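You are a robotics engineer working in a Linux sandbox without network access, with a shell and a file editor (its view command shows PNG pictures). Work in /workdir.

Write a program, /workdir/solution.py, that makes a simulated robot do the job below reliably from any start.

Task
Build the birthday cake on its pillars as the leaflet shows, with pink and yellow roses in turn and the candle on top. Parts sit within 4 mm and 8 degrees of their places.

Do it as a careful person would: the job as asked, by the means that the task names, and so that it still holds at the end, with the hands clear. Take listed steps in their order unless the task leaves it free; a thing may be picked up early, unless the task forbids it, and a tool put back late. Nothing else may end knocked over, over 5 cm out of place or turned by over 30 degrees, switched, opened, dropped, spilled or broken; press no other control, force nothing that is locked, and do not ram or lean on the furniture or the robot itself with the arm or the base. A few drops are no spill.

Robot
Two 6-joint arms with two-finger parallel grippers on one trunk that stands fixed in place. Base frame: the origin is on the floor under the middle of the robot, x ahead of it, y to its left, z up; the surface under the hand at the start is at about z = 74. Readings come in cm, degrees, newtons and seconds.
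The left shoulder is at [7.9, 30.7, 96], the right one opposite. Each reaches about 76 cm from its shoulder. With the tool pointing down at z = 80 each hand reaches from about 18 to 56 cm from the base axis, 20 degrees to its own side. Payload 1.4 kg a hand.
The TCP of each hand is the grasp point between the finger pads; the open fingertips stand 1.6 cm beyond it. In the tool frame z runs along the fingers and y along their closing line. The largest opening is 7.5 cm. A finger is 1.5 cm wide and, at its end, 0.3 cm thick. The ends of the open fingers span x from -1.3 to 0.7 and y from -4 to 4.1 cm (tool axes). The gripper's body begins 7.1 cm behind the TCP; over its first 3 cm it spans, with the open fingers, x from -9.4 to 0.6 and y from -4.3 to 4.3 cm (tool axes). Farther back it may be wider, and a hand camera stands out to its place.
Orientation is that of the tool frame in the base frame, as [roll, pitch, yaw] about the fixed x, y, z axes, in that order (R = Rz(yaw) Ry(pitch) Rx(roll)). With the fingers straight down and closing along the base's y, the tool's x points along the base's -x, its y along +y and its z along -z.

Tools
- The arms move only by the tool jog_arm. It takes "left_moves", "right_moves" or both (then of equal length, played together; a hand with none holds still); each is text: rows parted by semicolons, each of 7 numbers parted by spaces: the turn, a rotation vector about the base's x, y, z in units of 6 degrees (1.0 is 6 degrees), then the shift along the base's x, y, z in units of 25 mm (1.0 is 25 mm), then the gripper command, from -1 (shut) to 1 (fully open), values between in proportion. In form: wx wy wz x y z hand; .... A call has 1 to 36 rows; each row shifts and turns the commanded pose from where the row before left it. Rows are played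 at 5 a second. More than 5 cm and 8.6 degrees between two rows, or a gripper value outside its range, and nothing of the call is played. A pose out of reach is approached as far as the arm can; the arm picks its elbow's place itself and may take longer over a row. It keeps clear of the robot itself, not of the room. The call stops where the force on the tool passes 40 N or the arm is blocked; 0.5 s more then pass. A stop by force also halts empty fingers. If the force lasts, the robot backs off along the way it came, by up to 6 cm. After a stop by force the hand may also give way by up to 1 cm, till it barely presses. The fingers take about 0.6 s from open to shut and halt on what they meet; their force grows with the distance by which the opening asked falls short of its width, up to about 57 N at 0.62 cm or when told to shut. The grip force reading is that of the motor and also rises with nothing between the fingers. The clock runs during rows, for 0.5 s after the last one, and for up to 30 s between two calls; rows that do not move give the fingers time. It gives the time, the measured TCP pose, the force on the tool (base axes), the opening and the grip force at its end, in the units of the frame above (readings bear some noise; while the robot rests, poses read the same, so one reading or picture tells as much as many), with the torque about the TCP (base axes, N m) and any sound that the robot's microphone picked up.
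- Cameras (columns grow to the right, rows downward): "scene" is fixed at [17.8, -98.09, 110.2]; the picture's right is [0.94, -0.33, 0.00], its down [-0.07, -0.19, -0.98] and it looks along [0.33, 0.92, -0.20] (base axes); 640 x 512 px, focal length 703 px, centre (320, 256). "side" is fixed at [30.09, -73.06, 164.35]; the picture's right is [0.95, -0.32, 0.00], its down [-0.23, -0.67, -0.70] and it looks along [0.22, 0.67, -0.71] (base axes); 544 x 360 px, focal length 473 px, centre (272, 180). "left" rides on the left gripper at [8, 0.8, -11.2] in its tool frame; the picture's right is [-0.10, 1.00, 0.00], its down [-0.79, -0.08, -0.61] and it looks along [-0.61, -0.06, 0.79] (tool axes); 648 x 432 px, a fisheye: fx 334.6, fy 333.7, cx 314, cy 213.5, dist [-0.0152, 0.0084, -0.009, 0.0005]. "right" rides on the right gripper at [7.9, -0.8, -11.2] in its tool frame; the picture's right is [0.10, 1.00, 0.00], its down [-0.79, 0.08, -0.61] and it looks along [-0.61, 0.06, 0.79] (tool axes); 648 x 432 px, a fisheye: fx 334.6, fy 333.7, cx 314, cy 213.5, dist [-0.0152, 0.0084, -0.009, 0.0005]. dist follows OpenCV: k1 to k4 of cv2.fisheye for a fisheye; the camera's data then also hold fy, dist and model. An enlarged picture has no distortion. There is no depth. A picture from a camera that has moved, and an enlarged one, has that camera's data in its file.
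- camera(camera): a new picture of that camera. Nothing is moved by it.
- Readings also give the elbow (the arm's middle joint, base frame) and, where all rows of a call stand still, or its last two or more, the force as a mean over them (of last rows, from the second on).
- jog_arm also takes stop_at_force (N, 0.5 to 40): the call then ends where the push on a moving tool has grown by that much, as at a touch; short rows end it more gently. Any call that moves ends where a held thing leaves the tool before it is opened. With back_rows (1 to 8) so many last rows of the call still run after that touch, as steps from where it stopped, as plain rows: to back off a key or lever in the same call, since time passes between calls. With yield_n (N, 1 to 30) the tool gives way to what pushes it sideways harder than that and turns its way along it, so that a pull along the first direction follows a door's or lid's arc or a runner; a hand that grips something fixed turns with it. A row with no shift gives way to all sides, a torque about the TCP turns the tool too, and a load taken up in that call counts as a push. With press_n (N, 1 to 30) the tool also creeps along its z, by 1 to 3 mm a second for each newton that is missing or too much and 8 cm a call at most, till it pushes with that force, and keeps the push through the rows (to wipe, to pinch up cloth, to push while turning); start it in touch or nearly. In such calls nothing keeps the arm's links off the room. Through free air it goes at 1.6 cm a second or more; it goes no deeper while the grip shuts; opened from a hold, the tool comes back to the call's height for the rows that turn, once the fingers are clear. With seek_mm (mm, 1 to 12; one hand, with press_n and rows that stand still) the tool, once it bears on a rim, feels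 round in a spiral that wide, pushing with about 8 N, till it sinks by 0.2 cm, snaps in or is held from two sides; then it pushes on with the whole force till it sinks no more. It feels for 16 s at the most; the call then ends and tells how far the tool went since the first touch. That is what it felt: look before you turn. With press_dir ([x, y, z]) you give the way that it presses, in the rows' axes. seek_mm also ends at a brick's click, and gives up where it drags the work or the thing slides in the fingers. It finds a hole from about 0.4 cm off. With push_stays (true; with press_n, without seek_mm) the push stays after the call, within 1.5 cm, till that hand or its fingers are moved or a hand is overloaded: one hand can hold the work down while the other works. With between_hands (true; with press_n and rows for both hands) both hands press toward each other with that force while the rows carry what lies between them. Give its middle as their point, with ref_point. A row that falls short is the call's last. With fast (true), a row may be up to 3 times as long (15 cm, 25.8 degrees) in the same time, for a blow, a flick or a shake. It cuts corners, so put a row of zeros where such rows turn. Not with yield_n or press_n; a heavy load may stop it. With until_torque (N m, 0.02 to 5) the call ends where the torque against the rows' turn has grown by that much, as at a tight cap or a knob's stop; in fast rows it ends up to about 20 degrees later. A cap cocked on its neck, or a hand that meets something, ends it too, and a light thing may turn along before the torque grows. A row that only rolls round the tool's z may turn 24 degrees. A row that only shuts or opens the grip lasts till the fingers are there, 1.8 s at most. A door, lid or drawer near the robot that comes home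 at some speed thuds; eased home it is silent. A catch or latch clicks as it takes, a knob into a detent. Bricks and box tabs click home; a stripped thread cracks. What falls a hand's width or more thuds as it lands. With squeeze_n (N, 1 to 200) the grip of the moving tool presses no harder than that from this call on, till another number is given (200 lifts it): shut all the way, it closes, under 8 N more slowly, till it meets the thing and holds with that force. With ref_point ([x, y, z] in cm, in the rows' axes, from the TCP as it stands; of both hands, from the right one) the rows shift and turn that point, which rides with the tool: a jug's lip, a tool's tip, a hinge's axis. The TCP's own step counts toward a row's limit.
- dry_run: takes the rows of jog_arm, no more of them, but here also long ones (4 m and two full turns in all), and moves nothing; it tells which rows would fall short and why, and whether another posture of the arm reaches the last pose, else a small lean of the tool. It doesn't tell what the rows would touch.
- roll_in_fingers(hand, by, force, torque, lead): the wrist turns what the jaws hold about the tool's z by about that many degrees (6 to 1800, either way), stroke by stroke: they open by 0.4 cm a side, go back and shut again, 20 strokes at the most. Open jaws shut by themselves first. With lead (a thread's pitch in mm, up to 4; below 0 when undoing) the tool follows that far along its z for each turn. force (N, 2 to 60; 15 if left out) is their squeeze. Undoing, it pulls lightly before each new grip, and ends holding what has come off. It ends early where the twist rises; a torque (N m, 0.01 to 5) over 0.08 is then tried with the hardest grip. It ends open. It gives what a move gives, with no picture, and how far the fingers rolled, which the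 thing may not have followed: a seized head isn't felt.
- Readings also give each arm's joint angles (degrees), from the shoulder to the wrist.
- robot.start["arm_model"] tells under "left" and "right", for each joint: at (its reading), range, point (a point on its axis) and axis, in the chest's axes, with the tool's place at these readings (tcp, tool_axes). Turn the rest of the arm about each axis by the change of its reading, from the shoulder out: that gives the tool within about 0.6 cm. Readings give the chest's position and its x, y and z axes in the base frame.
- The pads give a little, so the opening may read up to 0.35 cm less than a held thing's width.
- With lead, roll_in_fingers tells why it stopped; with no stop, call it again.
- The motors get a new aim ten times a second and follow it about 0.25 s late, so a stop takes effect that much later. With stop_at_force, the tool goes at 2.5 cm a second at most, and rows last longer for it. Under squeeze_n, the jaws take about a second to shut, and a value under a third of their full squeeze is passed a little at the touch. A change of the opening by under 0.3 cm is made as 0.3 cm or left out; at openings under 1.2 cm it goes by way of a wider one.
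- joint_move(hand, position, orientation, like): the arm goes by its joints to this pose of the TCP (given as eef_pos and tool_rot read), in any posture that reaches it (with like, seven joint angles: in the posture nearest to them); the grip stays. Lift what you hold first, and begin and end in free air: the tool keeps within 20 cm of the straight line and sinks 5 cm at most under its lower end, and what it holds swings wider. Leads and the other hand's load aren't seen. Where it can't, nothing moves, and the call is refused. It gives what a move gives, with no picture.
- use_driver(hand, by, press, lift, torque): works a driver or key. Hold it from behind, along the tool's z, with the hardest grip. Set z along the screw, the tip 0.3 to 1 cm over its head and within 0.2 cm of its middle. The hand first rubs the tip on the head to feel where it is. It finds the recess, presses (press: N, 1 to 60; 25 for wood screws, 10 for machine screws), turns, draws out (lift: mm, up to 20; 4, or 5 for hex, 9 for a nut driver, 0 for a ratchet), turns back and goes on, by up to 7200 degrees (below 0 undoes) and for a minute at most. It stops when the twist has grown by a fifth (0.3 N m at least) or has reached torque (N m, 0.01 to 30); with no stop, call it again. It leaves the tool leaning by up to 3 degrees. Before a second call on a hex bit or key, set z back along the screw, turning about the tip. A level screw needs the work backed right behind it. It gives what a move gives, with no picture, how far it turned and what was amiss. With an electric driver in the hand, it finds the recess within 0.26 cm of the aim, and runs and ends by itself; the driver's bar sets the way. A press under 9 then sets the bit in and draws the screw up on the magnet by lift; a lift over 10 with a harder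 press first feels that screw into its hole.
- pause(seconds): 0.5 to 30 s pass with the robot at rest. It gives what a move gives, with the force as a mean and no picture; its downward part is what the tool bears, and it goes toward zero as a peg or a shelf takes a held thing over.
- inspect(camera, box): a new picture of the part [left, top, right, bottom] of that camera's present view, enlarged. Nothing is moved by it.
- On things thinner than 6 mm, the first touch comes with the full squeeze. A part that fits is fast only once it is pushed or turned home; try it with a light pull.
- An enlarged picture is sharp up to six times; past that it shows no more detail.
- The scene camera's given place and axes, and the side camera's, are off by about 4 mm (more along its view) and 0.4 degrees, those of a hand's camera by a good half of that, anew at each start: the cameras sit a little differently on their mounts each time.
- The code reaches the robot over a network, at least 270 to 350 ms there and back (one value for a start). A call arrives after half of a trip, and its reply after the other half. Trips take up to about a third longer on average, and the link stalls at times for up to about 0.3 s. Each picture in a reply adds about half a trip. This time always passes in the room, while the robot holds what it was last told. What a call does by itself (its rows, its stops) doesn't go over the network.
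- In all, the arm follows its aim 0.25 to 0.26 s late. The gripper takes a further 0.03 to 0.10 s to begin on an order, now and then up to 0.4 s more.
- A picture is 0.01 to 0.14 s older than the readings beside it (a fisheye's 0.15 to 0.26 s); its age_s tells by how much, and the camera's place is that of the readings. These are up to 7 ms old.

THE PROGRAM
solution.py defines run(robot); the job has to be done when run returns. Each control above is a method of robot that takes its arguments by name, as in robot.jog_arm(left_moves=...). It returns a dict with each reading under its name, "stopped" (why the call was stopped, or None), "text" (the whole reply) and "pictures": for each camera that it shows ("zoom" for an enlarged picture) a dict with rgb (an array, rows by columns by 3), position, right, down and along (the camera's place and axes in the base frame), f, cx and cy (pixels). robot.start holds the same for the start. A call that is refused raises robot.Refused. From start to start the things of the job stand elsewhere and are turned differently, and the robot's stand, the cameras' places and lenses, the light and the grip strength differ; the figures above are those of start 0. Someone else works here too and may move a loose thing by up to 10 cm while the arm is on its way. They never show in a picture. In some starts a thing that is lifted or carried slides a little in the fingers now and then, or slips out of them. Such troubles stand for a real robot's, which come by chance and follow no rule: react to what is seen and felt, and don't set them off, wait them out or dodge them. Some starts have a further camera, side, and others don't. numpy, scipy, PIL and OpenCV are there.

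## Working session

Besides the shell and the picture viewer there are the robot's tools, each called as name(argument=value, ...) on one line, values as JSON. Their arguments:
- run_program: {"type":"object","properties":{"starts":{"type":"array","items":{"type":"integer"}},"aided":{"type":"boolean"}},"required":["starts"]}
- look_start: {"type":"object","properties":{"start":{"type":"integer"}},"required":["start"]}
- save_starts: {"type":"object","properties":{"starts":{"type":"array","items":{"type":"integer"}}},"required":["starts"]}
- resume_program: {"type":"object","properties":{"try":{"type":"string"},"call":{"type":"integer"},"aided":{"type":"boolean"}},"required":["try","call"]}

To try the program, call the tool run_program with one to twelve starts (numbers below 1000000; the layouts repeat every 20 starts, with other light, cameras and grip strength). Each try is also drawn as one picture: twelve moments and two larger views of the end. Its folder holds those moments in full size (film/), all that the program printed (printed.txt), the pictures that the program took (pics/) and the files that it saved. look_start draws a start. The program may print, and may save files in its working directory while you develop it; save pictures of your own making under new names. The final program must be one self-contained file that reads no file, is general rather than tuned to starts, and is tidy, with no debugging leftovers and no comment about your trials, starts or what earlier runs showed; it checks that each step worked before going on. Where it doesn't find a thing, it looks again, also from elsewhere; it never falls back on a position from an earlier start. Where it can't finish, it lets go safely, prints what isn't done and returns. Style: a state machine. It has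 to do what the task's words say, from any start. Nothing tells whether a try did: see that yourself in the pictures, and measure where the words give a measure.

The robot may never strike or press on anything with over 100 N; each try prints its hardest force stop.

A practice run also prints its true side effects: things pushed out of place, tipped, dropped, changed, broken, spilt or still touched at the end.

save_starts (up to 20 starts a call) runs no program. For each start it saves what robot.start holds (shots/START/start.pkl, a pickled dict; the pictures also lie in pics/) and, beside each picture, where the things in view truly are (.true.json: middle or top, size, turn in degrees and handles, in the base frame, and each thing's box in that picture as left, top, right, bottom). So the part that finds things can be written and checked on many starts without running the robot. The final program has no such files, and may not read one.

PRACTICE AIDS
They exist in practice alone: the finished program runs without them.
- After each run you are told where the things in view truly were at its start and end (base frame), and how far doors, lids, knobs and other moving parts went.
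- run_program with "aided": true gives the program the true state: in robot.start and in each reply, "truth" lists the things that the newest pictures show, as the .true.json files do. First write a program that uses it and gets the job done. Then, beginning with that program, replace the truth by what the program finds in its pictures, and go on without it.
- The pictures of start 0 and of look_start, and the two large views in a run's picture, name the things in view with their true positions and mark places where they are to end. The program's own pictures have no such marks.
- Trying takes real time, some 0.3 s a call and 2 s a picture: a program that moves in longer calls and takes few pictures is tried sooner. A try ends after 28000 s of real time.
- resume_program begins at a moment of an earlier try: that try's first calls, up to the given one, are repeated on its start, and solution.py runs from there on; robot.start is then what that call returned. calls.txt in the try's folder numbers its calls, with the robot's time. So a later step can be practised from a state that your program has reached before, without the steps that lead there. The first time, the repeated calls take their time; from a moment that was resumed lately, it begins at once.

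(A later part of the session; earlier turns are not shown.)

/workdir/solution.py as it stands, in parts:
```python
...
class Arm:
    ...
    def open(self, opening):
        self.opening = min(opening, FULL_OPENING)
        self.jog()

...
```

```bash
cd /workdir && cat src/40_task.py src/90_dev.py
```

```text
# ---------------------------------------------------------------- the job

class Job:
    """The state machine: each state is a method that returns the next state, and any trouble leads to recover."""

    # Where the left hand looks over the table from, the right one opposite: place, inward bearing, tilt.
    LOOKOUTS = [((30, 26, TABLE + 27), 0, 33), ((31, 42, TABLE + 25), 12, 38), ((30, 16, TABLE + 22), -8, 42)]
    TILTS = (35, 40, 45, 50)
    MOST_TROUBLES = 8
    MOST_COST = 8

    def __init__(self, robot):
        self.robot, self.scene, self.steps = robot, Scene(robot), leaflet_steps()
        self.step = self.part = self.arm = None
        self.grasp = self.gripped = self.bearing = None
        self.lookouts = itertools.cycle(self.LOOKOUTS)
        self.troubles = self.jams = 0

    def run(self):
        state = self.survey
        while state is not None:
            try:
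                state = state()
            except (Trouble, self.robot.Refused, ValueError) as trouble:
                print(f"{state.__name__}: {trouble}")
                self.troubles += 1
                state = self.recover if self.troubles < self.MOST_TROUBLES + 3 else self.report

    # ------------------------------------------------------------ planning

    @property
    def watcher(self):
        return next(arm for arm in self.scene.arms if arm is not self.arm)

    @property
    def holding(self):
        return self.part is not None and self.part.rides_on(self.arm.hand)

    @property
    def seat(self):
        return self.scene.seat(self.step)

    def obstacles(self, part=None):
        return [thing for thing in self.scene.resting() if thing is not part]

    def cost(self, arm, part, hands, foot):
        """How awkward each of the hand's poses is for holding the part with its foot there, and rising from there."""
        obstacles = self.obstacles(part)
        tops = [thing.position[2] + thing.height for thing in obstacles
                if isinstance(thing, Part) and norm((thing.position - foot)[:2]) < 8]
        raised = np.array([shifted(hand, (max(tops + [foot[2] + 3]) + 2 - foot[2]) * UP) for hand in hands])
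        aside = wrapped(np.array([tool_bearing(hand) for hand in hands]) - arm.bearing_to(foot))
        points = gripper_points(min(part.kind.width + 0.7, FULL_OPENING))
        return arm.strain(hands) + 0.5 * arm.strain(raised) + crowding(hands, points, obstacles) + 0.1 * (aside / 45) ** 2

    def plan(self, part, arm):
        """The cheapest way for the arm to take the part to the seat: its cost, and the hand in the part's frame."""
        kind, seat = part.kind, self.seat
        asides = np.arange(-70, 71, 5.0)

        def holds(T, bearings, tilt):
            upright = pose(T[:3, 3], swing(UP, T[:3, 2]))
            axes = [tool_axes(bearing, tilt) for bearing in bearings]
            tips = [kind.tip[0] * UP + kind.tip[1] * yawed(bearing)[:, 0] for bearing in bearings]
            hands = np.array([upright @ pose(tip - R @ FINGERTIP, R) for tip, R in zip(tips, axes)])
            return hands, self.cost(arm, part, hands, T[:3, 3])

        options = []
        for tilt in self.TILTS:
            bearings = arm.bearing_to(part.position) + asides
            hands, cost = holds(part.T, bearings, tilt)
            natural = arm.bearing_to(seat[:3, 3])
            if kind.symmetry:
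                owed = heading(seat[:3, 0]) - heading(part.T[:3, 0])
                cost = cost + holds(seat, natural + wrapped(bearings + owed - natural, kind.symmetry), tilt)[1]
            else:
                cost = cost + holds(seat, natural + asides, tilt)[1].min()
            options.append((cost.min() + 0.03 * (tilt - self.TILTS[0]), inverse(part.T) @ hands[cost.argmin()]))
        return min(options, key=lambda option: option[0])

    def hand_over_seat(self, bearing, height):
        """The hand's pose that holds the part upright at a height over its seat."""
        hand, part, seat = self.arm.hand.T, self.part.T, self.seat
        R = swing(part[:3, 2], UP)
        yaw = wrapped(bearing - tool_bearing(R @ hand[:3, :3]))
        if self.part.kind.symmetry:
            yaw += wrapped(heading(seat[:3, 0]) - heading(R @ part[:3, 0]) - yaw, self.part.kind.symmetry)
        return pose(seat[:3, 3] + height * UP, yawed(yaw) @ R @ part[:3, :3]) @ inverse(self.part.local)

    def choose_bearing(self):
        """From where the hand best comes to the seat, with the part as it now lies in the fingers."""
        foot = self.seat[:3, 3]
        hands = np.array([self.hand_over_seat(self.arm.bearing_to(foot) + aside, 0) for aside in np.arange(-70, 71, 2.5)])
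        cost = self.cost(self.arm, self.part, hands, foot)
        if cost.min() > self.MOST_COST:
            raise Trouble(f"the {self.part.name} cannot be brought to its place as it is held")
        return tool_bearing(hands[cost.argmin()])

    # ------------------------------------------------------------ moving and measuring

    def travel(self, arm, goal):
        """Goes up, across and down to the goal, no higher than is needed to clear everything."""
        start, points = arm.hand.T, gripper_points(max(arm.width, arm.opening))
        if self.holding and arm is self.arm:
            points = np.vstack([points, carried(self.part.local, self.part.points)])
        lowest = min(start[2, 3], goal[2, 3])
        for floor in np.arange(lowest, lowest + 35, 0.7):
            ends = [shifted(T, max(floor - T[2, 3], 0) * UP) for T in (start, goal)]
            if np.all(gaps(placed_at(line_between(*ends), points), self.obstacles()) > 1.2):
                break
        else:
            raise Trouble(f"the {arm.name} hand has no free way")
        corners = [T for T, end in zip(ends, (start, goal)) if T[2, 3] > end[2, 3]]
        for T in corners + [goal]:
            arm.go(T)

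    def withdraw(self, lookout):
        """Takes both hands back to a lookout, the working one first."""
        (x, y, z), inward, tilt = lookout
        for arm in sorted(self.scene.arms, key=lambda arm: arm is not self.arm):
            self.travel(arm, pose((x, arm.side * y, z), tool_axes(-arm.side * inward, tilt)))

    def watch(self, target):
        """Takes the idle hand to where its camera sees a point on the cake well, from that arm's own side."""
        arm, cake = self.watcher, self.scene.cake.position
        height = max(target[2] - cake[2], 0)
        spots = target + grid(0.6, 0.6, 0.6) + 0.5 * UP
        goals, costs = [], []
        for azimuth, aside in itertools.product(range(90, 30, -5), (0, 10, 20)):
            eye = cake - 30 * yawed(-arm.side * azimuth)[:, 0] + (16 + 0.5 * height) * UP
            axes = tool_axes(-arm.side * (azimuth - aside), 40 + 0.8 * height)
            goals.append(pose(eye - axes @ arm.camera.local[:3, 3], axes))
            hidden = np.mean(first_hits(eye, spots, self.obstacles())[0] < norm(spots - eye, axis=1) - 1.5)
            costs.append(2 * hidden + 0.02 * abs(azimuth - 70) + 0.01 * aside)
        goal = goals[np.argmin(costs + arm.strain(np.array(goals)))]
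        if norm(goal - arm.hand.T) > 1:
            self.travel(arm, goal)
        if arm.opening < FULL_OPENING:
            arm.open(FULL_OPENING)

    def sight_part(self):
        """Locates the hand and the part that it reaches for, and makes sure that nothing in view has been moved."""
        scene, part = self.scene, self.part
        views = scene.look(self.arm)
        free = standing(part, 0.08 if part.kind.peg else 0.4, 3 * bool(part.kind.symmetry))
        gone = scene.missing(views) if scene.fit_near(views, part, free) else [part]
        if gone:
            scene.things.remove(gone[0])
            raise Trouble(f"the {gone[0].name} is not where it was")

    def grips_part(self):
        """Whether the fingers stand as far apart as the part is wide, less what it and the pads give."""
        return 0.85 * self.part.kind.width - 0.35 < self.arm.width < self.part.kind.width + 0.25

    def find_held(self, views):
        """Finds how the part lies in the fingers: it may slide and pivot between the pads, but hardly across them.

        Returns that freedom, for further fits.
        """
        part = self.part
        part.local = self.gripped
        axis, across = part.T[:3, 2], self.arm.hand.T[:3, 1]
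        free = Free(part, (0.45, 0.08, 0.45), (0.7, 6, 5 * bool(part.kind.symmetry)), part.waist,
                    np.array([np.cross(across, axis), across, axis]).T)
        if not self.scene.fit_near(views, part, free):
            raise Trouble(f"the {part.name} is not seen in the fingers")
        return free

    def measure(self):
        """Finds the held part and its seat together, in the views of both hands."""
        scene, target = self.scene, self.part.position + UP
        views = scene.look(self.arm, target, 7) + [self.watcher.camera.close(target, 9.5)]
        scene.locate_hand(self.watcher, views[2:])
        frees = [standing(scene.cake, 0.1, 0.5)] + [Free(arm.hand, 0.3, 1) for arm in scene.arms]
        if isinstance(scene.base(self.step), Part):
            frees.append(Free(scene.base(self.step), 0.1, 0.3))
        refine(views, scene.resting(), scene.world, frees)
        if support(views, [scene.base(self.step)], scene.world)[0] < SEEN:
            raise Trouble(f"the {self.step.base} is not where it was")
        frees.append(self.find_held(views[1:]))
        refine(views, scene.things, scene.world, frees)
        for arm in scene.arms:
            arm.learn_error()

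    # ------------------------------------------------------------ states

    def survey(self):
        """Looks over the whole table, from one lookout after another until every part is found."""
        for lookout in itertools.islice(self.lookouts, len(self.LOOKOUTS)):
            self.withdraw(lookout)
            views = self.scene.look_round()
            if self.scene.take_stock(views, [step.name for step in self.steps]):
                break
        if not self.holding:
            return self.choose
        self.find_held(views + [self.arm.camera.close(self.part.position + 2 * UP, 7)])
        return self.carry

    def choose(self):
        """Takes the leaflet's next open step, and picks a part, an arm and a grasp for it."""
        scene = self.scene
        self.step = next((step for step in self.steps if step.part is None), None)
        if self.step is None:
            return self.finish
        spare = [part for part in scene.named(self.step.name) if part.parent is None]
        if not spare:
            raise Trouble(f"no {self.step.name} is seen")
        seat, options = self.seat[:3, 3], []
        for part, arm in itertools.product(spare, scene.arms):
            if arm.side * (part.position - scene.cake.position)[1] > -8:
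                cost, grasp = self.plan(part, arm)
                across = arm.side * (seat - scene.cake.position)[1] < -1
                if cost < self.MOST_COST:
                    options.append((cost + 0.2 * norm(part.position - seat) + 3 * across, part, arm, grasp))
        if not options:
            raise Trouble(f"no {self.step.name} can be reached")
        _, self.part, self.arm, self.grasp = min(options, key=lambda option: option[0])
        return self.approach

    def approach(self):
        """Brings the open fingers around the part, looking again from above it and from just short of it."""
        arm, part = self.arm, self.part
        self.watch(self.seat[:3, 3] + self.step.sinks * UP)
        arm.opening = min(part.kind.width + 2.4, FULL_OPENING)
        # From right above a tall part, the camera would see too little of the board.
        back = max(part.height - 4.5, 0) * yawed(tool_bearing(part.T @ self.grasp))[:, 0]
        self.travel(arm, shifted(part.T @ self.grasp, part.clear - back))
        self.sight_part()
        self.travel(arm, shifted(part.T @ self.grasp, part.clear))
        arm.go(shifted(part.T @ self.grasp, 0.7 * UP), 0.8)
        self.sight_part()
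        arm.steer(part.T @ self.grasp, 0.1)
        return self.grip

    def grip(self):
        """Shuts the fingers, lifts the part clear of its holder and finds how it lies in them."""
        arm, part = self.arm, self.part
        arm.shut(part.kind.squeeze)
        if not self.grips_part():
            raise Trouble(f"the fingers missed the {part.name}")
        part.attach(arm.hand)
        part.local[1, 3] -= carried(part.local, part.waist)[1]
        self.gripped, self.jams = part.local, 0
        arm.jog((part.kind.peg + 1.6) * UP, 0.8)
        self.find_held([arm.camera.close(part.position + 2 * UP, 6)])
        return self.carry

    def carry(self):
        """Takes the part to well above its seat."""
        self.bearing = self.choose_bearing()
        self.watch(self.seat[:3, 3] + self.step.sinks * UP)
        self.travel(self.arm, self.hand_over_seat(self.bearing, self.step.sinks + 1.6))
        return self.align

    def align(self):
        """Steers the part until it hangs upright just over its seat. After jams, it tries a little to one side."""
        aside = 0.15 * (self.jams > 1) * yawed(137 * self.jams)[:, 0]
        most_lean = min(7 / self.step.sinks, 2.5)
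        for attempt in range(6):
            self.measure()
            off = norm((self.part.position - self.seat[:3, 3] - aside)[:2])
            settled = attempt and off < 0.2 and lean(self.part.T) < most_lean + 0.3 * attempt
            if off > 0.07 or not settled:
                goal = shifted(self.hand_over_seat(self.bearing, self.step.sinks + 0.4), aside)
                self.arm.steer(goal, 0.07, self.part.local[:3, 3])
            if settled:
                return self.insert
        raise Trouble(f"the {self.part.name} does not settle over its place")

    def insert(self):
        """Lowers the part in short moves. If it meets resistance on the way, lifts it again."""
        arm, seat, sinks = self.arm, self.seat[:3, 3], self.step.sinks
        aim = top = self.part.position[2] - seat[2]
        while True:
            height = self.part.position[2] - seat[2]
            if height < 0.12 or height - aim > 0.6 or arm.bears_down():
                break
            entering = height > sinks - 0.5
            stride = min(height + 0.05, 0.35 if entering else 1.0)
            arm.jog(entering * np.clip(0.5 * (seat - self.part.position), -0.05, 0.05) * (1, 1, 0) - stride * UP, 0.25)
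            aim -= stride
        if height < 0.35:
            return self.release
        self.jams += 1
        arm.jog((top + 0.3 - aim) * UP, 0.5)
        if self.jams % 4 == 0:
            raise Trouble(f"the {self.part.name} does not go in")
        return self.align

    def release(self):
        """Opens the fingers just enough, and draws them straight up."""
        arm, part = self.arm, self.part
        part.attach(None)
        part.T = pose(self.seat[:3, 3], swing(part.T[:3, 2], UP) @ part.T[:3, :3])
        arm.open(part.kind.width + 0.7)
        arm.jog(part.clear, 0.8)
        return self.check

    def check(self):
        """Measures how the part sits, in the views of both hands."""
        scene, part = self.scene, self.part
        views = scene.look(self.arm) + [self.watcher.camera.close(carried(part.T, part.waist), 9.5)]
        scene.locate_hand(self.watcher, views[1:])
        free = Free(part, (0.2, 0.2, 0.4), (2, 2, 2 * bool(part.kind.symmetry)), part.waist)
        if not scene.fit_near(views, part, free):
            scene.things.remove(part)
            raise Trouble(f"the {part.name} is not seen in its place")
        if norm(part.position - self.seat[:3, 3]) > 0.35 or lean(part.T) > 6:
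            raise Trouble(f"the {part.name} does not sit well")
        part.attach(scene.base(self.step))
        self.step.part, self.troubles = part, 0
        return self.choose

    def recover(self):
        """Gets the working hand free, with the part if it still holds it, for a fresh look."""
        arm, part = self.arm, self.part
        if self.holding:
            arm.shut(part.kind.squeeze)
            if arm.width < 0.3:
                if norm((part.position - self.seat[:3, 3])[:2]) < 0.4:
                    return self.release
                self.scene.things.remove(part)
                part.attach(None)
        if arm is not None and arm.opening == 0 and not self.holding:
            arm.open(max(arm.width, part.kind.width) + 1)
        return self.survey if self.troubles < self.MOST_TROUBLES else self.give_up

    def give_up(self):
        """Lays a held part down on the bare table, in front of the board."""
        if self.holding:
            arm, part = self.arm, self.part
            axes = tool_axes(0, 20)
            outermost = np.vstack([carried(part.local, part.points), FINGERTIP])
            spot = carried(self.scene.board.T, (-21, arm.side * 22, 0.3 - BOARD_THICKNESS))
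            goal = pose(spot - (outermost @ axes[2]).min() * UP, axes)
            self.travel(arm, shifted(goal, 3 * UP))
            arm.steer(goal, 0.2)
            part.attach(None)
            arm.open(FULL_OPENING)
        return self.finish

    def finish(self):
        """Takes the hands clear of the cake."""
        self.withdraw(self.LOOKOUTS[0])
        return self.report

    def report(self):
        undone = [step.name for step in self.steps if step.part is None]
        print("Not placed: " + ", ".join(undone) if undone else "The cake is built.")


def run(robot):
    Job(robot).run()


# ---- development hooks (never part of the final file)
import pickle, time, traceback, base64, zlib, io
_LOG = open("log.txt", "w"); _N = [0]; _TRUTH = []; _T = [0]; _CALL = [0]; _SAVED = {}
np.set_printoptions(suppress=True, linewidth=200, precision=2)
def log(*a): print(*a, file=_LOG, flush=True)
def overlay(view, bodies, world, k=1.0):
    im = cv2.resize(view.rgb.astype(np.uint8), None, fx=k, fy=k, interpolation=cv2.INTER_CUBIC)
    o = Outline(view, bodies, world)
    if len(o):
        off, m = o.edges(8); ok = np.any((m > .2) & (np.abs(off) < 1.2 + 1.5 * o.slack[:, None]), 1)
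        for p, g in zip(o.pixels, ok): cv2.circle(im, tuple(np.round(((p + .5) * k - .5) * 16).astype(int).tolist()), 16, (0, 255, 0) if g else (255, 0, 0), -1, cv2.LINE_AA, 4)
    return im[::-1, ::-1] if view.camera.parent is not None else im
class Spy:
    def __init__(s, r): s._r = r; s.start = r.start; s.Refused = r.Refused; s._f = open("replies.pkl", "wb"); s._keep("start", {}, r.start)
    def _keep(s, name, kw, o):
        o = dict(o); o["pictures"] = {k: dict(v, rgb=cv2.imencode(".jpg", v["rgb"], [cv2.IMWRITE_JPEG_QUALITY, 97, cv2.IMWRITE_JPEG_SAMPLING_FACTOR, 0x111111])[1]) for k, v in o.get("pictures", {}).items()}
        pickle.dump((name, kw, o), s._f); s._f.flush()
    def __getattr__(s, name):
        def f(**kw):
            _CALL[0] += 1
            o = getattr(s._r, name)(**kw)
            if o.get("truth"): _TRUTH[:] = o["truth"] + _TRUTH[:25]
            if name == "jog_arm": _TRUTH[:] = []
            _T[0] = o.get("time_s", _T[0])
            if name == "jog_arm":
                extra = [l for l in o["text"].split("\n") if not l.startswith(("left", "right", "chest", "time"))]
                if extra: log("      !! text", extra)
            s._keep(name, kw, o)
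            return o
        return f
class _Pick(pickle.Pickler):
    def persistent_id(s, o):
        if isinstance(o, Spy): return ("robot",)
        if isinstance(o, type) and globals().get(o.__name__) is o and o.__module__ == Spy.__module__: return ("class", o.__name__)
        if isinstance(o, View): return ("view", {k: v for k, v in o.picture.items() if k != "rgb"}, o.rgb.shape, o.camera)
        for k, kind in KINDS.items():
            if o is kind: return ("kind", k)
            if o is kind.solids: return ("solids", k)
        if isinstance(o, Solid): return ("none",)
        if isinstance(o, Exception): return ("none",)
def thaw(blob, robot):
    class U(pickle.Unpickler):
        def persistent_load(s, p):
            return {"robot": lambda: robot, "class": lambda: globals()[p[1]], "kind": lambda: KINDS[p[1]], "solids": lambda: KINDS[p[1]].solids, "none": lambda: None,
                    "view": lambda: View(dict(p[1], rgb=np.zeros(p[2], np.uint8)), p[3])}[p[0]]()
    name, job = U(io.BytesIO(zlib.decompress(blob))).load()
    job.scene.board.solids, job.scene.cake.solids = board_solids(), cake_solids()
    for a in job.scene.arms: a.hand.solids = gripper_solids(a.width)
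    return name, job
def freeze(job, name):
    b = io.BytesIO(); _Pick(b).dump((name, job)); _SAVED.setdefault(_CALL[0], zlib.compress(b.getvalue()))
    pickle.dump(_SAVED, open("states.pkl", "wb"))
def wrap(cls, name, after=None, before=None):
    old = getattr(cls, name)
    def new(self, *a, **k):
        if before: before(self, *a, **k)
        r = old(self, *a, **k)
        if after: after(self, r, *a, **k)
        return r
    new.__name__ = name
    setattr(cls, name, new)
def truth_of(part):
    mid = carried(part.T, getattr(part, "height", -7.2) / 2 * UP)
    c = [t for t in _TRUTH if part.name.split()[-1] == t["name"].split()[-1] and "centre" in t]
    if not c: return ""
    t = min(c, key=lambda t: norm(mid - t["centre"])); return f"est-true {mid - t['centre']} tilt {t['tilt']} yaw {t['yaw']}"
def snap(tag, views, scene):
    _N[0] += 1
    ims = [overlay(v, scene.things, scene.world) for v in views]; h = max(i.shape[0] for i in ims)
    cv2.imwrite(f"o{_N[0]:03d}.jpg", np.hstack([np.pad(i, ((0, h - i.shape[0]), (0, 0), (0, 0))) for i in ims])[..., ::-1], [cv2.IMWRITE_JPEG_QUALITY, 80]); return f"o{_N[0]:03d}"
_jog = Arm.jog
def _jog2(s, shift=(0, 0, 0), *a, **k):
    p = s.hand.position
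    try: _jog(s, shift, *a, **k)
    finally: log(f"      jog#{_CALL[0]} {s.name[0]} hand {s.hand.position} miss {s.hand.position - p - shift} F {s.force} w {s.width}")
Arm.jog = _jog2
wrap(Scene, "locate_hand", lambda s, r, arm, views, *a: log(f"    hand {arm.name[0]} err {arm.shift_error} {np.degrees(turn_vector(arm.turn_error))} sup %.2f %d" % support(views, s.resting(), s.world)))
_DEPTH = [0]
wrap(Scene, "fit", lambda s, r, views, body, free: _DEPTH[0] and body.name in ("cake", "plate") and log(f"      try {body.name} {body.position} yaw {heading(body.T[:3, 0]):.1f} share {r:.2f}"))
_V = []
def _fn(s, r, views, body, free):
    _V[:] = views; log(f"    near {body.name} {body.position} lean {lean(body.T):.1f} share %.2f/%d spent {norm(free.spent):.1f}" % support(views, [body], s.world), "" if r else "UNSEEN", truth_of(body), snap("fit", views, s))
wrap(Scene, "fit_near", _fn)
wrap(Scene, "take_stock", lambda s, r, views, *a: log("    stock", len(s.things), snap("fit", views, s)))
wrap(Job, "plan", lambda s, r, part, arm: log(f"    plan {part.name} {part.position} {arm.name} cost {r[0]:.2f} bearing {tool_bearing(part.T @ r[1]):.0f} tilt {180 - lean(r[1]):.0f}"))
def _fb(s, r, views, body, poses, fr):
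    _DEPTH[0] -= 1; log(f"    best {body.name} {body.position} yaw {heading(body.T[:3, 0]):.1f} lean {lean(body.T):.1f} share {r:.2f}", truth_of(body))
wrap(Scene, "fit_best", _fb, lambda *a: _DEPTH.__setitem__(0, _DEPTH[0] + 1))
def _meas(s, _):
    views = _V
    log(f"    measure off {s.part.position - s.seat[:3, 3]} lean {lean(s.part.T):.1f} yaw {heading(s.part.T[:3, 0]):.1f} local {s.part.local[:3, 3]} cake {s.scene.cake.position} {heading(s.scene.cake.T[:3, 0]):.1f}", ["%.2f/%d" % support([v], [s.part], s.scene.world) for v in views], truth_of(s.part))
wrap(Job, "measure", _meas)
def _enter(s, n):
    freeze(s, n)
    log(f"{n.upper()} t={_T[0]} call={_CALL[0]} cpu={time.process_time():.0f}", *([s.step.name, np.round(s.step.foot, 1), s.arm.name, "bearing %.0f tilt %.0f" % (tool_bearing(s.arm.hand.T), 180 - lean(s.arm.hand.T))] if s.arm and s.step else []))
for _name in STATES:
    wrap(Job, _name, None, lambda s, n=_name: _enter(s, n))
_old_init = Trouble.__init__
def _ti(self, *a): _old_init(self, *a); log("!! TROUBLE", *a)
Trouble.__init__ = _ti
RESUME = None
def run(robot):
    if RESUME:
        name, job = thaw(base64.b64decode(RESUME), Spy(robot))
        def first():
            del job.survey
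            return getattr(job, name)
        job.survey = first
    else: job = Job(Spy(robot))
    try: job.run()
    except Exception:
        log(traceback.format_exc()); print(traceback.format_exc()[-200:])
        snap("crash", [c.wide() for c in job.scene.fixed[:1] + [a.camera for a in job.scene.arms]], job.scene)
```

```bash
cd /workdir && cat tools/build.sh && tools/build.sh && python -c "import ast;ast.parse(open('solution.py').read())" && ls runs | tail -30 && df -h /workdir | tail -1 && du -sh runs
```

```text
#!/bin/bash
# usage: build.sh [final]
cd /workdir
cat src/[1-8]*.py > solution.py
if [ "$1" != final ]; then
  echo "STATES = $(sed -n '/-- states/,$p' src/*_task.py | grep -oP '^    def \K\w+' | python3 -c 'import sys;print(sys.stdin.read().split())')" >> solution.py
  cat src/90_dev.py >> solution.py
  [ -n "$1" ] && cat "$1" >> solution.py
fi
python3 -m py_compile solution.py; wc -l solution.py
1443 solution.py
009_start4
009_start5
009_start6
009_start7
009_start8
009_start9
010_start0
010_start10
010_start13
010_start14
010_start15
010_start16
010_start17
010_start18
010_start19
010_start3
010_start30
010_start6
011_start0
011_start1
011_start13
011_start19
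011_start2
011_start3
011_start4
011_start5
011_start6
011_start7
011_start8
011_start9
/dev/vda        252G  3.1G   79G   4% /
1.4G	runs
```

run_program(starts=[0,3,6,19,16,17], aided=true)

```text
start 0: the program ran to its end; ended at 769 s after 489 calls; force stops 0; side effects: none; picture: runs/012_start0/film.png
truly, at the start (base frame, cm): cake pillar middle [65.3, 23.0, 80.4], turned -90.0 degrees; cake pillar middle [65.3, 29.0, 80.4], turned -90.0 degrees; cake pillar middle [65.3, -29.0, 80.4], turned -90.0 degrees; cake pillar middle [65.3, -23.0, 80.4], turned -90.0 degrees; pink sugar rose middle [45.3, 16.0, 76.8], turned -90.0 degrees; yellow sugar rose middle [45.3, 22.5, 76.8], turned -90.0 degrees; pink sugar rose middle [45.3, -22.5, 76.8], turned -90.0 degrees; yellow sugar rose middle [45.3, -16.0, 76.8], turned -90.0 degrees; pink sugar rose middle [45.3, 29.0, 76.8], turned -90.0 degrees; yellow sugar rose middle [45.3, -29.0, 76.8], turned -90.0 degrees; tier plate middle [55.3, 22.0, 77.5], turned -90.0 degrees; pink top tier middle [55.3, -19.0, 77.0], turned -90.0 degrees; blue candle middle [55.3, -29.0, 78.5], turned -90.0 degrees
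truly, at the end (base frame, cm): cake pillar middle [55.7, 2.4, 81.6], turned -114.0 degrees; cake pillar middle [50.9, 2.4, 81.6], turned -107.0 degrees; cake pillar middle [50.9, -2.4, 81.6], turned -67.0 degrees; cake pillar middle [55.7, -2.4, 81.6], turned -45.0 degrees; pink sugar rose middle [58.8, 3.1, 82.0], turned -74.0 degrees; yellow sugar rose middle [53.4, 6.3, 82.0], turned -130.0 degrees; pink sugar rose middle [53.4, -6.4, 82.0], turned -57.0 degrees; yellow sugar rose middle [58.8, -3.1, 82.0], turned -110.0 degrees; pink sugar rose middle [47.9, 3.2, 82.0], turned -103.0 degrees; yellow sugar rose middle [47.9, -3.2, 82.0], turned -79.0 degrees; tier plate middle [53.4, 0.0, 88.0], turned -90.0 degrees; pink top tier middle [53.4, 0.0, 89.1], turned -80.0 degrees; blue candle middle [53.4, 0.0, 93.1], turned -61.0 degrees; iced cake middle [53.3, 0.0, 78.4], turned -90.0 degrees; blue work board middle [55.3, 0.0, 75.9], turned -90.0 degrees
carry: the top tier cannot be brought to its place as it is held
The cake is built.

start 3: the program ran to its end; ended at 829 s after 523 calls; force stops 0; side effects: none; picture: runs/012_start3/film.png
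truly, at the start (base frame, cm): cake pillar middle [65.3, 23.0, 80.4], turned -90.0 degrees; cake pillar middle [65.3, 29.0, 80.4], turned -90.0 degrees; cake pillar middle [65.3, -29.0, 80.4], turned -90.0 degrees; cake pillar middle [65.3, -23.0, 80.4], turned -90.0 degrees; pink sugar rose middle [45.3, 16.0, 76.8], turned -90.0 degrees; yellow sugar rose middle [45.3, 22.5, 76.8], turned -90.0 degrees; pink sugar rose middle [45.3, -22.5, 76.8], turned -90.0 degrees; yellow sugar rose middle [45.3, -16.0, 76.8], turned -90.0 degrees; pink sugar rose middle [45.3, 29.0, 76.8], turned -90.0 degrees; yellow sugar rose middle [45.3, -29.0, 76.8], turned -90.0 degrees; tier plate middle [55.3, 22.0, 77.5], turned -90.0 degrees; pink top tier middle [55.3, -19.0, 77.0], turned -90.0 degrees; blue candle middle [55.3, -29.0, 78.5], turned -90.0 degrees; iced cake middle [53.3, 0.0, 78.4], turned -90.0 degrees; blue work board middle [55.3, 0.0, 75.9], turned -90.0 degrees
truly, at the end (base frame, cm): cake pillar middle [55.8, 2.3, 81.6], turned -128.0 degrees; cake pillar middle [50.9, 2.4, 81.6], turned -104.0 degrees; cake pillar middle [51.0, -2.4, 81.6], turned -75.0 degrees; cake pillar middle [55.7, -2.4, 81.6], turned -68.0 degrees; pink sugar rose middle [58.8, 3.1, 82.0], turned -71.0 degrees; yellow sugar rose middle [53.3, 6.2, 82.0], turned -125.0 degrees; pink sugar rose middle [53.3, -6.4, 82.0], turned -62.0 degrees; yellow sugar rose middle [58.8, -3.1, 82.0], turned -122.0 degrees; pink sugar rose middle [47.8, 3.1, 82.0], turned -103.0 degrees; yellow sugar rose middle [47.8, -3.2, 82.0], turned -82.0 degrees; tier plate middle [53.3, 0.0, 88.0], turned -89.0 degrees; pink top tier middle [53.3, 0.0, 89.1], turned -69.0 degrees; blue candle middle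 [53.3, 0.0, 93.1], turned -62.0 degrees; iced cake middle [53.3, 0.0, 78.4], turned -90.0 degrees; blue work board middle [55.3, 0.0, 75.9], turned -90.0 degrees
survey: the cake is not seen
survey: the cake is not seen
approach: the top tier is not where it was
carry: the right arm stopped: stopped in row 4 (right hand): the held thing left the tool; the commanded pose is now the measured one
The cake is built.

start 6: the program ran to its end; ended at 911 s after 578 calls; force stops 0; side effects: none; picture: runs/012_start6/film.png
truly, at the start (base frame, cm): cake pillar middle [65.3, 23.0, 80.4], turned -90.0 degrees; cake pillar middle [65.3, 29.0, 80.4], turned -90.0 degrees; cake pillar middle [65.3, -29.0, 80.4], turned -90.0 degrees; cake pillar middle [65.3, -23.0, 80.4], turned -90.0 degrees; pink sugar rose middle [45.3, 16.0, 76.8], turned -90.0 degrees; yellow sugar rose middle [45.3, 22.5, 76.8], turned -90.0 degrees; pink sugar rose middle [45.3, -22.5, 76.8], turned -90.0 degrees; yellow sugar rose middle [45.3, -16.0, 76.8], turned -90.0 degrees; pink sugar rose middle [45.3, 29.0, 76.8], turned -90.0 degrees; yellow sugar rose middle [45.3, -29.0, 76.8], turned -90.0 degrees; tier plate middle [55.3, 22.0, 77.5], turned -90.0 degrees; pink top tier middle [55.3, -19.0, 77.0], turned -90.0 degrees; blue candle middle [55.3, -29.0, 78.5], turned -90.0 degrees; iced cake middle [53.3, 0.0, 78.4], turned -90.0 degrees; blue work board middle [55.3, 0.0, 75.9], turned -90.0 degrees
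truly, at the end (base frame, cm): 
check: the pink rose does not sit well
grip: the fingers missed the pink rose
approach: the pink rose is not where it was
align: the pink rose is not seen in the fingers
survey: the pink rose is not seen in the fingers
insert: the pink rose does not go in
insert: the pink rose does not go in
align: the pink rose does not settle over its place
give_up: the left arm stopped: stopped in row 16 (left hand): the held thing left the tool; the commanded pose is now the measured one
Not placed: pink rose, pink rose, pink rose, yellow rose, yellow rose, yellow rose, plate, top tier, candle

start 19: the program ran to its end; ended at 685 s after 438 calls; force stops 0; side effects: none; picture: runs/012_start19/film.png
truly, at the start (base frame, cm): cake pillar middle [65.3, 23.0, 80.4], turned -90.0 degrees; cake pillar middle [65.3, 29.0, 80.4], turned -90.0 degrees; cake pillar middle [65.3, -29.0, 80.4], turned -90.0 degrees; cake pillar middle [65.3, -23.0, 80.4], turned -90.0 degrees; pink sugar rose middle [45.3, 16.0, 76.8], turned -90.0 degrees; yellow sugar rose middle [45.3, 22.5, 76.8], turned -90.0 degrees; pink sugar rose middle [45.3, -22.5, 76.8], turned -90.0 degrees; yellow sugar rose middle [45.3, -16.0, 76.8], turned -90.0 degrees; pink sugar rose middle [45.3, 29.0, 76.8], turned -90.0 degrees; yellow sugar rose middle [45.3, -29.0, 76.8], turned -90.0 degrees; tier plate middle [55.3, 22.0, 77.5], turned -90.0 degrees; pink top tier middle [55.3, -19.0, 77.0], turned -90.0 degrees; blue candle middle [55.3, -29.0, 78.5], turned -90.0 degrees; iced cake middle [53.3, 0.0, 78.4], turned -90.0 degrees; blue work board middle [55.3, 0.0, 75.9], turned -90.0 degrees
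truly, at the end (base frame, cm): 
survey: the cake is not seen
check: the pink rose is not seen in its place
check: the pink rose does not sit well
align: the pink rose does not settle over its place
carry: the left hand did not get to its place
survey: the left arm stopped: stopped in row 6 (left hand): the held thing left the tool; the commanded pose is now the measured one
choose: no pink rose is seen
choose: no pink rose is seen
choose: no pink rose is seen
Not placed: pink rose, pink rose, pink rose, yellow rose, yellow rose, yellow rose, plate, top tier, candle

start 16: the program ran to its end; ended at 790 s after 509 calls; force stops 0; side effects: none; picture: runs/012_start16/film.png
truly, at the start (base frame, cm): cake pillar middle [65.3, 23.0, 80.4], turned -90.0 degrees; cake pillar middle [65.3, 29.0, 80.4], turned -90.0 degrees; cake pillar middle [65.3, -29.0, 80.4], turned -90.0 degrees; cake pillar middle [65.3, -23.0, 80.4], turned -90.0 degrees; pink sugar rose middle [45.3, 16.0, 76.8], turned -90.0 degrees; yellow sugar rose middle [45.3, 22.5, 76.8], turned -90.0 degrees; pink sugar rose middle [45.3, -22.5, 76.8], turned -90.0 degrees; yellow sugar rose middle [45.3, -16.0, 76.8], turned -90.0 degrees; pink sugar rose middle [45.3, 29.0, 76.8], turned -90.0 degrees; yellow sugar rose middle [45.3, -29.0, 76.8], turned -90.0 degrees; tier plate middle [55.3, 22.0, 77.5], turned -90.0 degrees; pink top tier middle [55.3, -19.0, 77.0], turned -90.0 degrees; blue candle middle [55.3, -29.0, 78.5], turned -90.0 degrees; iced cake middle [53.3, 0.0, 78.4], turned -90.0 degrees; blue work board middle [55.3, 0.0, 75.9], turned -90.0 degrees
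truly, at the end (base frame, cm): cake pillar middle [55.8, 2.3, 81.6], turned -118.0 degrees; cake pillar middle [51.0, 2.3, 81.6], turned -111.0 degrees; cake pillar middle [50.9, -2.4, 81.6], turned -74.0 degrees; cake pillar middle [55.7, -2.4, 81.6], turned -71.0 degrees; pink sugar rose middle [58.8, 3.1, 82.0], turned -75.0 degrees; yellow sugar rose middle [53.3, 6.2, 82.0], turned -125.0 degrees; pink sugar rose middle [53.3, -6.3, 82.0], turned -61.0 degrees; yellow sugar rose middle [58.8, -3.2, 82.0], turned -111.0 degrees; pink sugar rose middle [47.9, 3.2, 82.0], turned -101.0 degrees; yellow sugar rose middle [47.8, -3.1, 82.0], turned -82.0 degrees; tier plate middle [53.4, 0.0, 88.0], turned -90.0 degrees; pink top tier middle [53.3, 0.0, 89.1], turned -86.0 degrees; blue candle middle [53.4, 0.0, 93.1], turned -57.0 degrees; iced cake middle [53.3, 0.0, 78.4], turned -90.0 degrees; blue work board middle [55.3, 0.0, 75.9], turned -90.0 degrees
survey: the cake is not seen
The cake is built.

start 17: the program ran to its end; ended at 727 s after 478 calls; force stops 0; side effects: none; picture: runs/012_start17/film.png
truly, at the start (base frame, cm): cake pillar middle [65.3, 23.0, 80.4], turned -90.0 degrees; cake pillar middle [65.3, 29.0, 80.4], turned -90.0 degrees; cake pillar middle [65.3, -29.0, 80.4], turned -90.0 degrees; cake pillar middle [65.3, -23.0, 80.4], turned -90.0 degrees; pink sugar rose middle [45.3, 16.0, 76.8], turned -90.0 degrees; yellow sugar rose middle [45.3, 22.5, 76.8], turned -90.0 degrees; pink sugar rose middle [45.3, -22.5, 76.8], turned -90.0 degrees; yellow sugar rose middle [45.3, -16.0, 76.8], turned -90.0 degrees; pink sugar rose middle [45.3, 29.0, 76.8], turned -90.0 degrees; yellow sugar rose middle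 [45.3, -29.0, 76.8], turned -90.0 degrees; tier plate middle [55.3, 22.0, 77.5], turned -90.0 degrees; pink top tier middle [55.3, -19.0, 77.0], turned -90.0 degrees; blue candle middle [55.3, -29.0, 78.5], turned -90.0 degrees; iced cake middle [53.3, 0.0, 78.4], turned -90.0 degrees; blue work board middle [55.3, 0.0, 75.9], turned -90.0 degrees
truly, at the end (base frame, cm): cake pillar middle [55.7, 2.3, 81.6], turned -131.0 degrees; cake pillar middle [50.9, 2.4, 81.6], turned -105.0 degrees; cake pillar middle [51.0, -2.4, 81.6], turned -69.0 degrees; cake pillar middle [55.7, -2.4, 81.7], turned -62.0 degrees; pink sugar rose middle [57.4, -13.7, 76.0], turned 88.0 degrees; yellow sugar rose middle [45.3, 22.5, 76.8], turned -90.0 degrees; pink sugar rose middle [57.4, -4.0, 83.1], turned -1.0 degrees; yellow sugar rose middle [45.3, -16.0, 76.8], turned -90.0 degrees; pink sugar rose middle [56.3, -6.3, 83.1], turned -177.0 degrees; yellow sugar rose middle [45.3, -29.0, 76.8], turned -90.0 degrees; tier plate middle [55.3, 22.0, 77.5], turned -90.0 degrees; pink top tier middle [55.3, -19.0, 77.0], turned -90.0 degrees; blue candle middle [55.3, -29.0, 78.5], turned -90.0 degrees; iced cake middle [53.3, 0.0, 78.4], turned -90.0 degrees; blue work board middle [55.3, 0.0, 75.9], turned -90.0 degrees
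survey: the cake is not seen
check: the pink rose is not seen in its place
check: the pink rose does not sit well
check: the pink rose does not sit well
choose: no pink rose is seen
choose: no pink rose is seen
choose: no pink rose is seen
choose: no pink rose is seen
choose: no pink rose is seen
Not placed: pink rose, pink rose, pink rose, yellow rose, yellow rose, yellow rose, plate, top tier, candle
```

```bash
cd /workdir && for s in 0 3 6 19 16 17; do echo "== $s"; grep -E "try cake|best cake|near cake|TROUBLE|SURVEY" runs/012_start$s/log.txt | head -32 | cut -c1-170; done
```

```text
== 0
SURVEY t=0 call=0 cpu=1
      try cake [53.71  0.08 81.66] yaw 0.0 share 0.87
      try cake [68.63 15.79 81.66] yaw 0.0 share 0.18
      try cake [70.08 20.1  81.66] yaw 0.0 share 0.14
      try cake [49.72 14.35 81.66] yaw 0.0 share 0.12
      try cake [48.25  4.46 81.66] yaw 0.0 share 0.18
      try cake [56.83 18.69 81.66] yaw 0.0 share 0.19
    best cake [53.71  0.08 81.66] yaw 0.0 lean 0.0 share 0.87 est-true [ 0.41  0.08 -0.34] tilt 0 yaw -90.0
      try cake [53.66  0.12 81.74] yaw -0.1 share 0.95
      try cake [53.67  0.12 81.73] yaw -90.1 share 0.80
      try cake [53.67  0.12 81.73] yaw 89.9 share 0.80
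    best cake [53.66  0.12 81.74] yaw -0.1 lean 0.0 share 0.95 est-true [ 0.36  0.12 -0.26] tilt 0 yaw -90.0
!! TROUBLE the top tier cannot be brought to its place as it is held
SURVEY t=657.5 call=420 cpu=91 top tier [0.  0.  0.4] right bearing 12 tilt 35
    near cake [53.73  0.06 81.68] lean 0.0 share 0.85/105 spent 0.4   o072
== 3
SURVEY t=0 call=0 cpu=1
      try cake [53.61  0.01 82.17] yaw 0.1 share 0.83
      try cake [53.62  0.01 82.17] yaw 0.1 share 0.83
      try cake [48.05  4.04 82.16] yaw 0.1 share 0.18
      try cake [49.21 18.41 82.16] yaw 0.1 share 0.14
      try cake [67.27 29.34 82.16] yaw 0.1 share 0.18
      try cake [ 70.05 -29.13  82.16] yaw 0.1 share 0.23
    best cake [53.62  0.01 82.17] yaw 0.1 lean 0.0 share 0.83 est-true [0.32 0.01 0.17] tilt 0 yaw -90.0
      try cake [53.55  0.04 82.27] yaw 0.1 share 0.00
      try cake [53.57  0.04 82.26] yaw -89.9 share 0.00
      try cake [53.56  0.04 82.26] yaw 90.1 share 0.00
    best cake [53.62  0.01 82.17] yaw 0.1 lean 0.0 share 0.00 est-true [0.32 0.01 0.17] tilt 0 yaw -90.0
!! TROUBLE the cake is not seen
SURVEY t=4.8 call=8 cpu=6
      try cake [53.62  0.07 82.17] yaw 0.1 share 0.74
      try cake [ 54.07 -26.32  82.16] yaw 0.1 share 0.13
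      try cake [59.03 21.41 82.16] yaw 0.1 share 0.15
      try cake [ 50.68 -21.08  82.16] yaw 0.1 share 0.06
      try cake [54.92 21.22 82.16] yaw 0.1 share 0.16
      try cake [ 55.51 -25.59  82.16] yaw 0.1 share 0.16
    best cake [53.62  0.07 82.17] yaw 0.1 lean 0.0 share 0.74 
      try cake [53.64  0.1  82.26] yaw -0.4 share 0.00
      try cake [53.62  0.08 82.25] yaw -90.4 share 0.00
      try cake [53.62  0.08 82.25] yaw 89.4 share 0.00
    best cake [53.62  0.07 82.17] yaw 0.1 lean 0.0 share 0.00 
!! TROUBLE the cake is not seen
SURVEY t=17.5 call=16 cpu=9
      try cake [53.59 -0.02 82.17] yaw 0.1 share 0.92
      try cake [53.6  -0.01 82.16] yaw 0.1 share 0.92
      try cake [ 62.58 -30.01  82.17] yaw 0.1 share 0.13
      try cake [39.5  20.39 82.17] yaw 0.1 share 0.08
      try cake [ 57.79 -18.07  82.16] yaw 0.1 share 0.23
== 6
SURVEY t=0 call=0 cpu=1
      try cake [53.55  0.14 82.4 ] yaw -0.0 share 0.81
      try cake [57.3 30.9 82.4] yaw -0.0 share 0.20
      try cake [51.28  9.34 82.4 ] yaw -0.0 share 0.13
      try cake [62.3  30.57 82.4 ] yaw -0.0 share 0.14
      try cake [ 70.67 -30.05  82.4 ] yaw -0.0 share 0.20
      try cake [51.89 -9.08 82.4 ] yaw -0.0 share 0.17
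    best cake [53.55  0.14 82.4 ] yaw -0.0 lean 0.0 share 0.81 est-true [0.25 0.14 0.4 ] tilt 0 yaw -90.0
      try cake [53.49  0.18 82.48] yaw -0.1 share 0.00
      try cake [53.5   0.18 82.48] yaw -90.1 share 0.81
      try cake [53.5   0.18 82.48] yaw 89.9 share 0.82
    best cake [53.5   0.18 82.48] yaw 89.9 lean 0.0 share 0.82 est-true [0.2  0.18 0.48] tilt 0 yaw -90.0
!! TROUBLE the pink rose does not sit well
SURVEY t=332.5 call=201 cpu=49 pink rose [ 5.5  3.1 -1.6] left bearing -76 tilt 32
    near cake [53.58  0.07 82.42] lean 0.0 share 0.76/138 spent 0.7   o035
!! TROUBLE the fingers missed the pink rose
SURVEY t=371.8 call=218 cpu=53 pink rose [ 5.5  3.1 -1.6] left bearing -69 tilt 35
    near cake [53.54  0.15 82.4 ] lean 0.0 share 0.81/187 spent 1.1  est-true [0.24 0.25 0.4 ] tilt 0 yaw -90.0 o039
!! TROUBLE the pink rose is not where it was
SURVEY t=396.2 call=228 cpu=59 pink rose [ 5.5  3.1 -1.6] left bearing -68 tilt 37
    near cake [53.57  0.14 82.4 ] lean 0.0 share 0.72/176 spent 0.5  est-true [0.27 0.24 0.4 ] tilt 0 yaw -90.0 o042
    near cake [53.61  0.06 82.39] lean 0.0 share 0.77/142 spent 0.4   o044
    near cake [53.58  0.11 82.38] lean 0.0 share 0.83/195 spent 0.5  est-true [0.28 0.21 0.38] tilt 0 yaw -90.0 o046
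!! TROUBLE the pink rose is not seen in the fingers
SURVEY t=516.1 call=306 cpu=76 pink rose [ 5.5  3.1 -1.6] left bearing -71 tilt 13
    near cake [53.57  0.13 82.4 ] lean 0.0 share 0.69/180 spent 0.5  est-true [0.27 0.23 0.4 ] tilt 0 yaw -90.0 o058
    near cake [53.62  0.05 82.39] lean 0.0 share 0.73/146 spent 0.4   o060
    near cake [53.57  0.1  82.38] lean 0.0 share 0.82/193 spent 0.4  est-true [0.27 0.2  0.38] tilt 0 yaw -90.0 o062
!! TROUBLE the pink rose is not seen in the fingers
SURVEY t=549.8 call=327 cpu=80 pink rose [ 5.5  3.1 -1.6] left bearing 8 tilt 40
    near cake [53.6   0.14 82.38] lean 0.0 share 0.71/178 spent 0.5  est-true [0.3  0.24 0.38] tilt 0 yaw -90.0 o065
    near cake [53.62  0.05 82.38] lean 0.0 share 0.76/139 spent 0.3   o067
== 19
SURVEY t=0 call=0 cpu=1
      try cake [53.54  0.11 82.15] yaw -0.2 share 0.81
      try cake [48.55  9.06 82.14] yaw -0.2 share 0.18
      try cake [ 70.24 -30.4   82.15] yaw -0.2 share 0.10
      try cake [51.36  9.93 82.15] yaw -0.2 share 0.11
      try cake [ 70.38 -29.67  82.15] yaw -0.2 share 0.14
      try cake [48.78  0.05 82.15] yaw -0.2 share 0.17
    best cake [53.54  0.11 82.15] yaw -0.2 lean 0.0 share 0.81 est-true [0.24 0.11 0.15] tilt 0 yaw -90.0
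      try cake [53.47  0.13 82.26] yaw -0.0 share 0.00
      try cake [53.49  0.13 82.25] yaw -90.1 share 0.00
      try cake [53.49  0.13 82.25] yaw 90.0 share 0.00
    best cake [53.54  0.11 82.15] yaw -0.2 lean 0.0 share 0.00 est-true [0.24 0.11 0.15] tilt 0 yaw -90.0
!! TROUBLE the cake is not seen
SURVEY t=5.5 call=8 cpu=6
      try cake [53.56  0.05 82.15] yaw -0.2 share 0.77
      try cake [47.86  8.78 82.15] yaw -0.2 share 0.29
      try cake [ 52.07 -23.34  82.15] yaw -0.2 share 0.10
      try cake [ 53.73 -27.16  82.15] yaw -0.2 share 0.19
      try cake [ 52.26 -21.22  82.15] yaw -0.2 share 0.11
      try cake [49.68 21.54 82.15] yaw -0.2 share 0.11
    best cake [53.56  0.05 82.15] yaw -0.2 lean 0.0 share 0.77 
      try cake [53.58  0.07 82.23] yaw -0.1 share 0.00
      try cake [53.58  0.06 82.22] yaw -90.1 share 0.80
      try cake [53.59  0.07 82.22] yaw 89.9 share 0.80
    best cake [53.58  0.06 82.22] yaw -90.1 lean 0.0 share 0.80 
!! TROUBLE the pink rose is not seen in its place
SURVEY t=345.5 call=217 cpu=50 pink rose [ 5.5  3.1 -1.6] right bearing 69 tilt 39
    near cake [53.52  0.13 82.16] lean 0.0 share 0.82/195 spent 1.1  est-true [0.22 0.13 0.16] tilt 0 yaw -90.0 o034
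    near cake [53.53  0.13 82.15] lean 0.0 share 0.73/180 spent 0.3  est-true [0.23 0.13 0.15] tilt 0 yaw -90.0 o036
    near cake [53.52  0.11 82.15] lean 0.0 share 0.81/119 spent 0.3   o038
!! TROUBLE the pink rose does not sit well
SURVEY t=440.5 call=279 cpu=63 pink rose [ 5.5  3.1 -1.6] left bearing -78 tilt 44
== 16
SURVEY t=0 call=0 cpu=1
      try cake [53.61  0.03 82.09] yaw -0.1 share 0.84
      try cake [47.98  4.16 82.1 ] yaw -0.1 share 0.19
      try cake [ 52.03 -14.93  82.1 ] yaw -0.1 share 0.15
      try cake [ 68.47 -36.26  82.09] yaw -0.1 share 0.22
      try cake [ 68.41 -36.31  82.09] yaw -0.1 share 0.19
      try cake [58.73 29.62 82.09] yaw -0.1 share 0.13
    best cake [53.61  0.03 82.09] yaw -0.1 lean 0.0 share 0.84 est-true [0.31 0.03 0.09] tilt 0 yaw -90.0
      try cake [53.53  0.07 82.2 ] yaw -0.1 share 0.00
      try cake [53.53  0.07 82.19] yaw -90.1 share 0.00
      try cake [53.53  0.07 82.19] yaw 89.9 share 0.00
    best cake [53.61  0.03 82.09] yaw -0.1 lean 0.0 share 0.00 est-true [0.31 0.03 0.09] tilt 0 yaw -90.0
!! TROUBLE the cake is not seen
SURVEY t=4.9 call=8 cpu=6
      try cake [53.63  0.03 82.1 ] yaw -0.1 share 0.79
      try cake [47.48  8.08 82.09] yaw -0.1 share 0.21
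      try cake [59.04 24.2  82.1 ] yaw -0.1 share 0.10
      try cake [ 52.05 -22.15  82.1 ] yaw -0.1 share 0.18
      try cake [53.62  0.03 82.1 ] yaw -0.1 share 0.80
      try cake [50.89 -4.64 82.09] yaw -0.1 share 0.16
    best cake [53.62  0.03 82.1 ] yaw -0.1 lean 0.0 share 0.80 
      try cake [53.62  0.02 82.17] yaw -0.1 share 0.94
      try cake [53.62  0.01 82.16] yaw -90.1 share 0.80
      try cake [53.62  0.01 82.16] yaw 89.7 share 0.80
    best cake [53.62  0.02 82.17] yaw -0.1 lean 0.0 share 0.94 
== 17
SURVEY t=0 call=0 cpu=1
      try cake [53.75 -0.12 82.05] yaw -0.2 share 0.85
      try cake [ 70.5  -30.22  82.05] yaw -0.2 share 0.21
      try cake [ 61.98 -32.3   82.05] yaw -0.2 share 0.18
      try cake [ 72.86 -30.78  82.05] yaw -0.2 share 0.17
      try cake [ 58.58 -31.31  82.05] yaw -0.2 share 0.15
      try cake [ 67.35 -28.32  82.05] yaw -0.2 share 0.17
    best cake [53.75 -0.12 82.05] yaw -0.2 lean 0.0 share 0.85 est-true [ 0.45 -0.12  0.05] tilt 0 yaw -90.0
      try cake [53.67 -0.09 82.15] yaw 0.1 share 0.00
      try cake [53.67 -0.1  82.15] yaw -89.9 share 0.00
      try cake [53.67 -0.09 82.14] yaw -59.9 share 0.00
    best cake [53.75 -0.12 82.05] yaw -0.2 lean 0.0 share 0.00 est-true [ 0.45 -0.12  0.05] tilt 0 yaw -90.0
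!! TROUBLE the cake is not seen
SURVEY t=5.5 call=8 cpu=6
      try cake [53.75 -0.17 82.05] yaw -0.2 share 0.80
      try cake [ 52.51 -22.31  82.05] yaw -0.2 share 0.18
      try cake [50.96  4.45 82.05] yaw -0.2 share 0.17
      try cake [ 54.11 -27.1   82.06] yaw -0.2 share 0.16
      try cake [47.41  7.84 82.05] yaw -0.2 share 0.20
      try cake [53.76 -0.18 82.04] yaw -0.2 share 0.80
    best cake [53.76 -0.18 82.04] yaw -0.2 lean 0.0 share 0.80 
      try cake [53.72 -0.16 82.13] yaw 0.1 share 0.00
      try cake [53.72 -0.16 82.12] yaw 90.1 share 0.00
      try cake [53.72 -0.16 82.12] yaw -89.8 share 0.80
    best cake [53.72 -0.16 82.12] yaw -89.8 lean 0.0 share 0.80 
!! TROUBLE the pink rose is not seen in its place
SURVEY t=352.9 call=225 cpu=52 pink rose [ 5.5  3.1 -1.6] right bearing 69 tilt 38
    near cake [53.69 -0.08 82.05] lean 0.0 share 0.76/209 spent 0.8  est-true [ 0.39 -0.08  0.05] tilt 0 yaw -90.0 o035
    near cake [53.73 -0.1  82.04] lean 0.0 share 0.72/190 spent 0.3  est-true [ 0.43 -0.1   0.04] tilt 0 yaw -90.0 o037
    near cake [53.74 -0.14 82.04] lean 0.0 share 0.73/136 spent 0.2   o039
!! TROUBLE the pink rose does not sit well
SURVEY t=456.0 call=292 cpu=68 pink rose [ 5.5  3.1 -1.6] left bearing -78 tilt 51
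```

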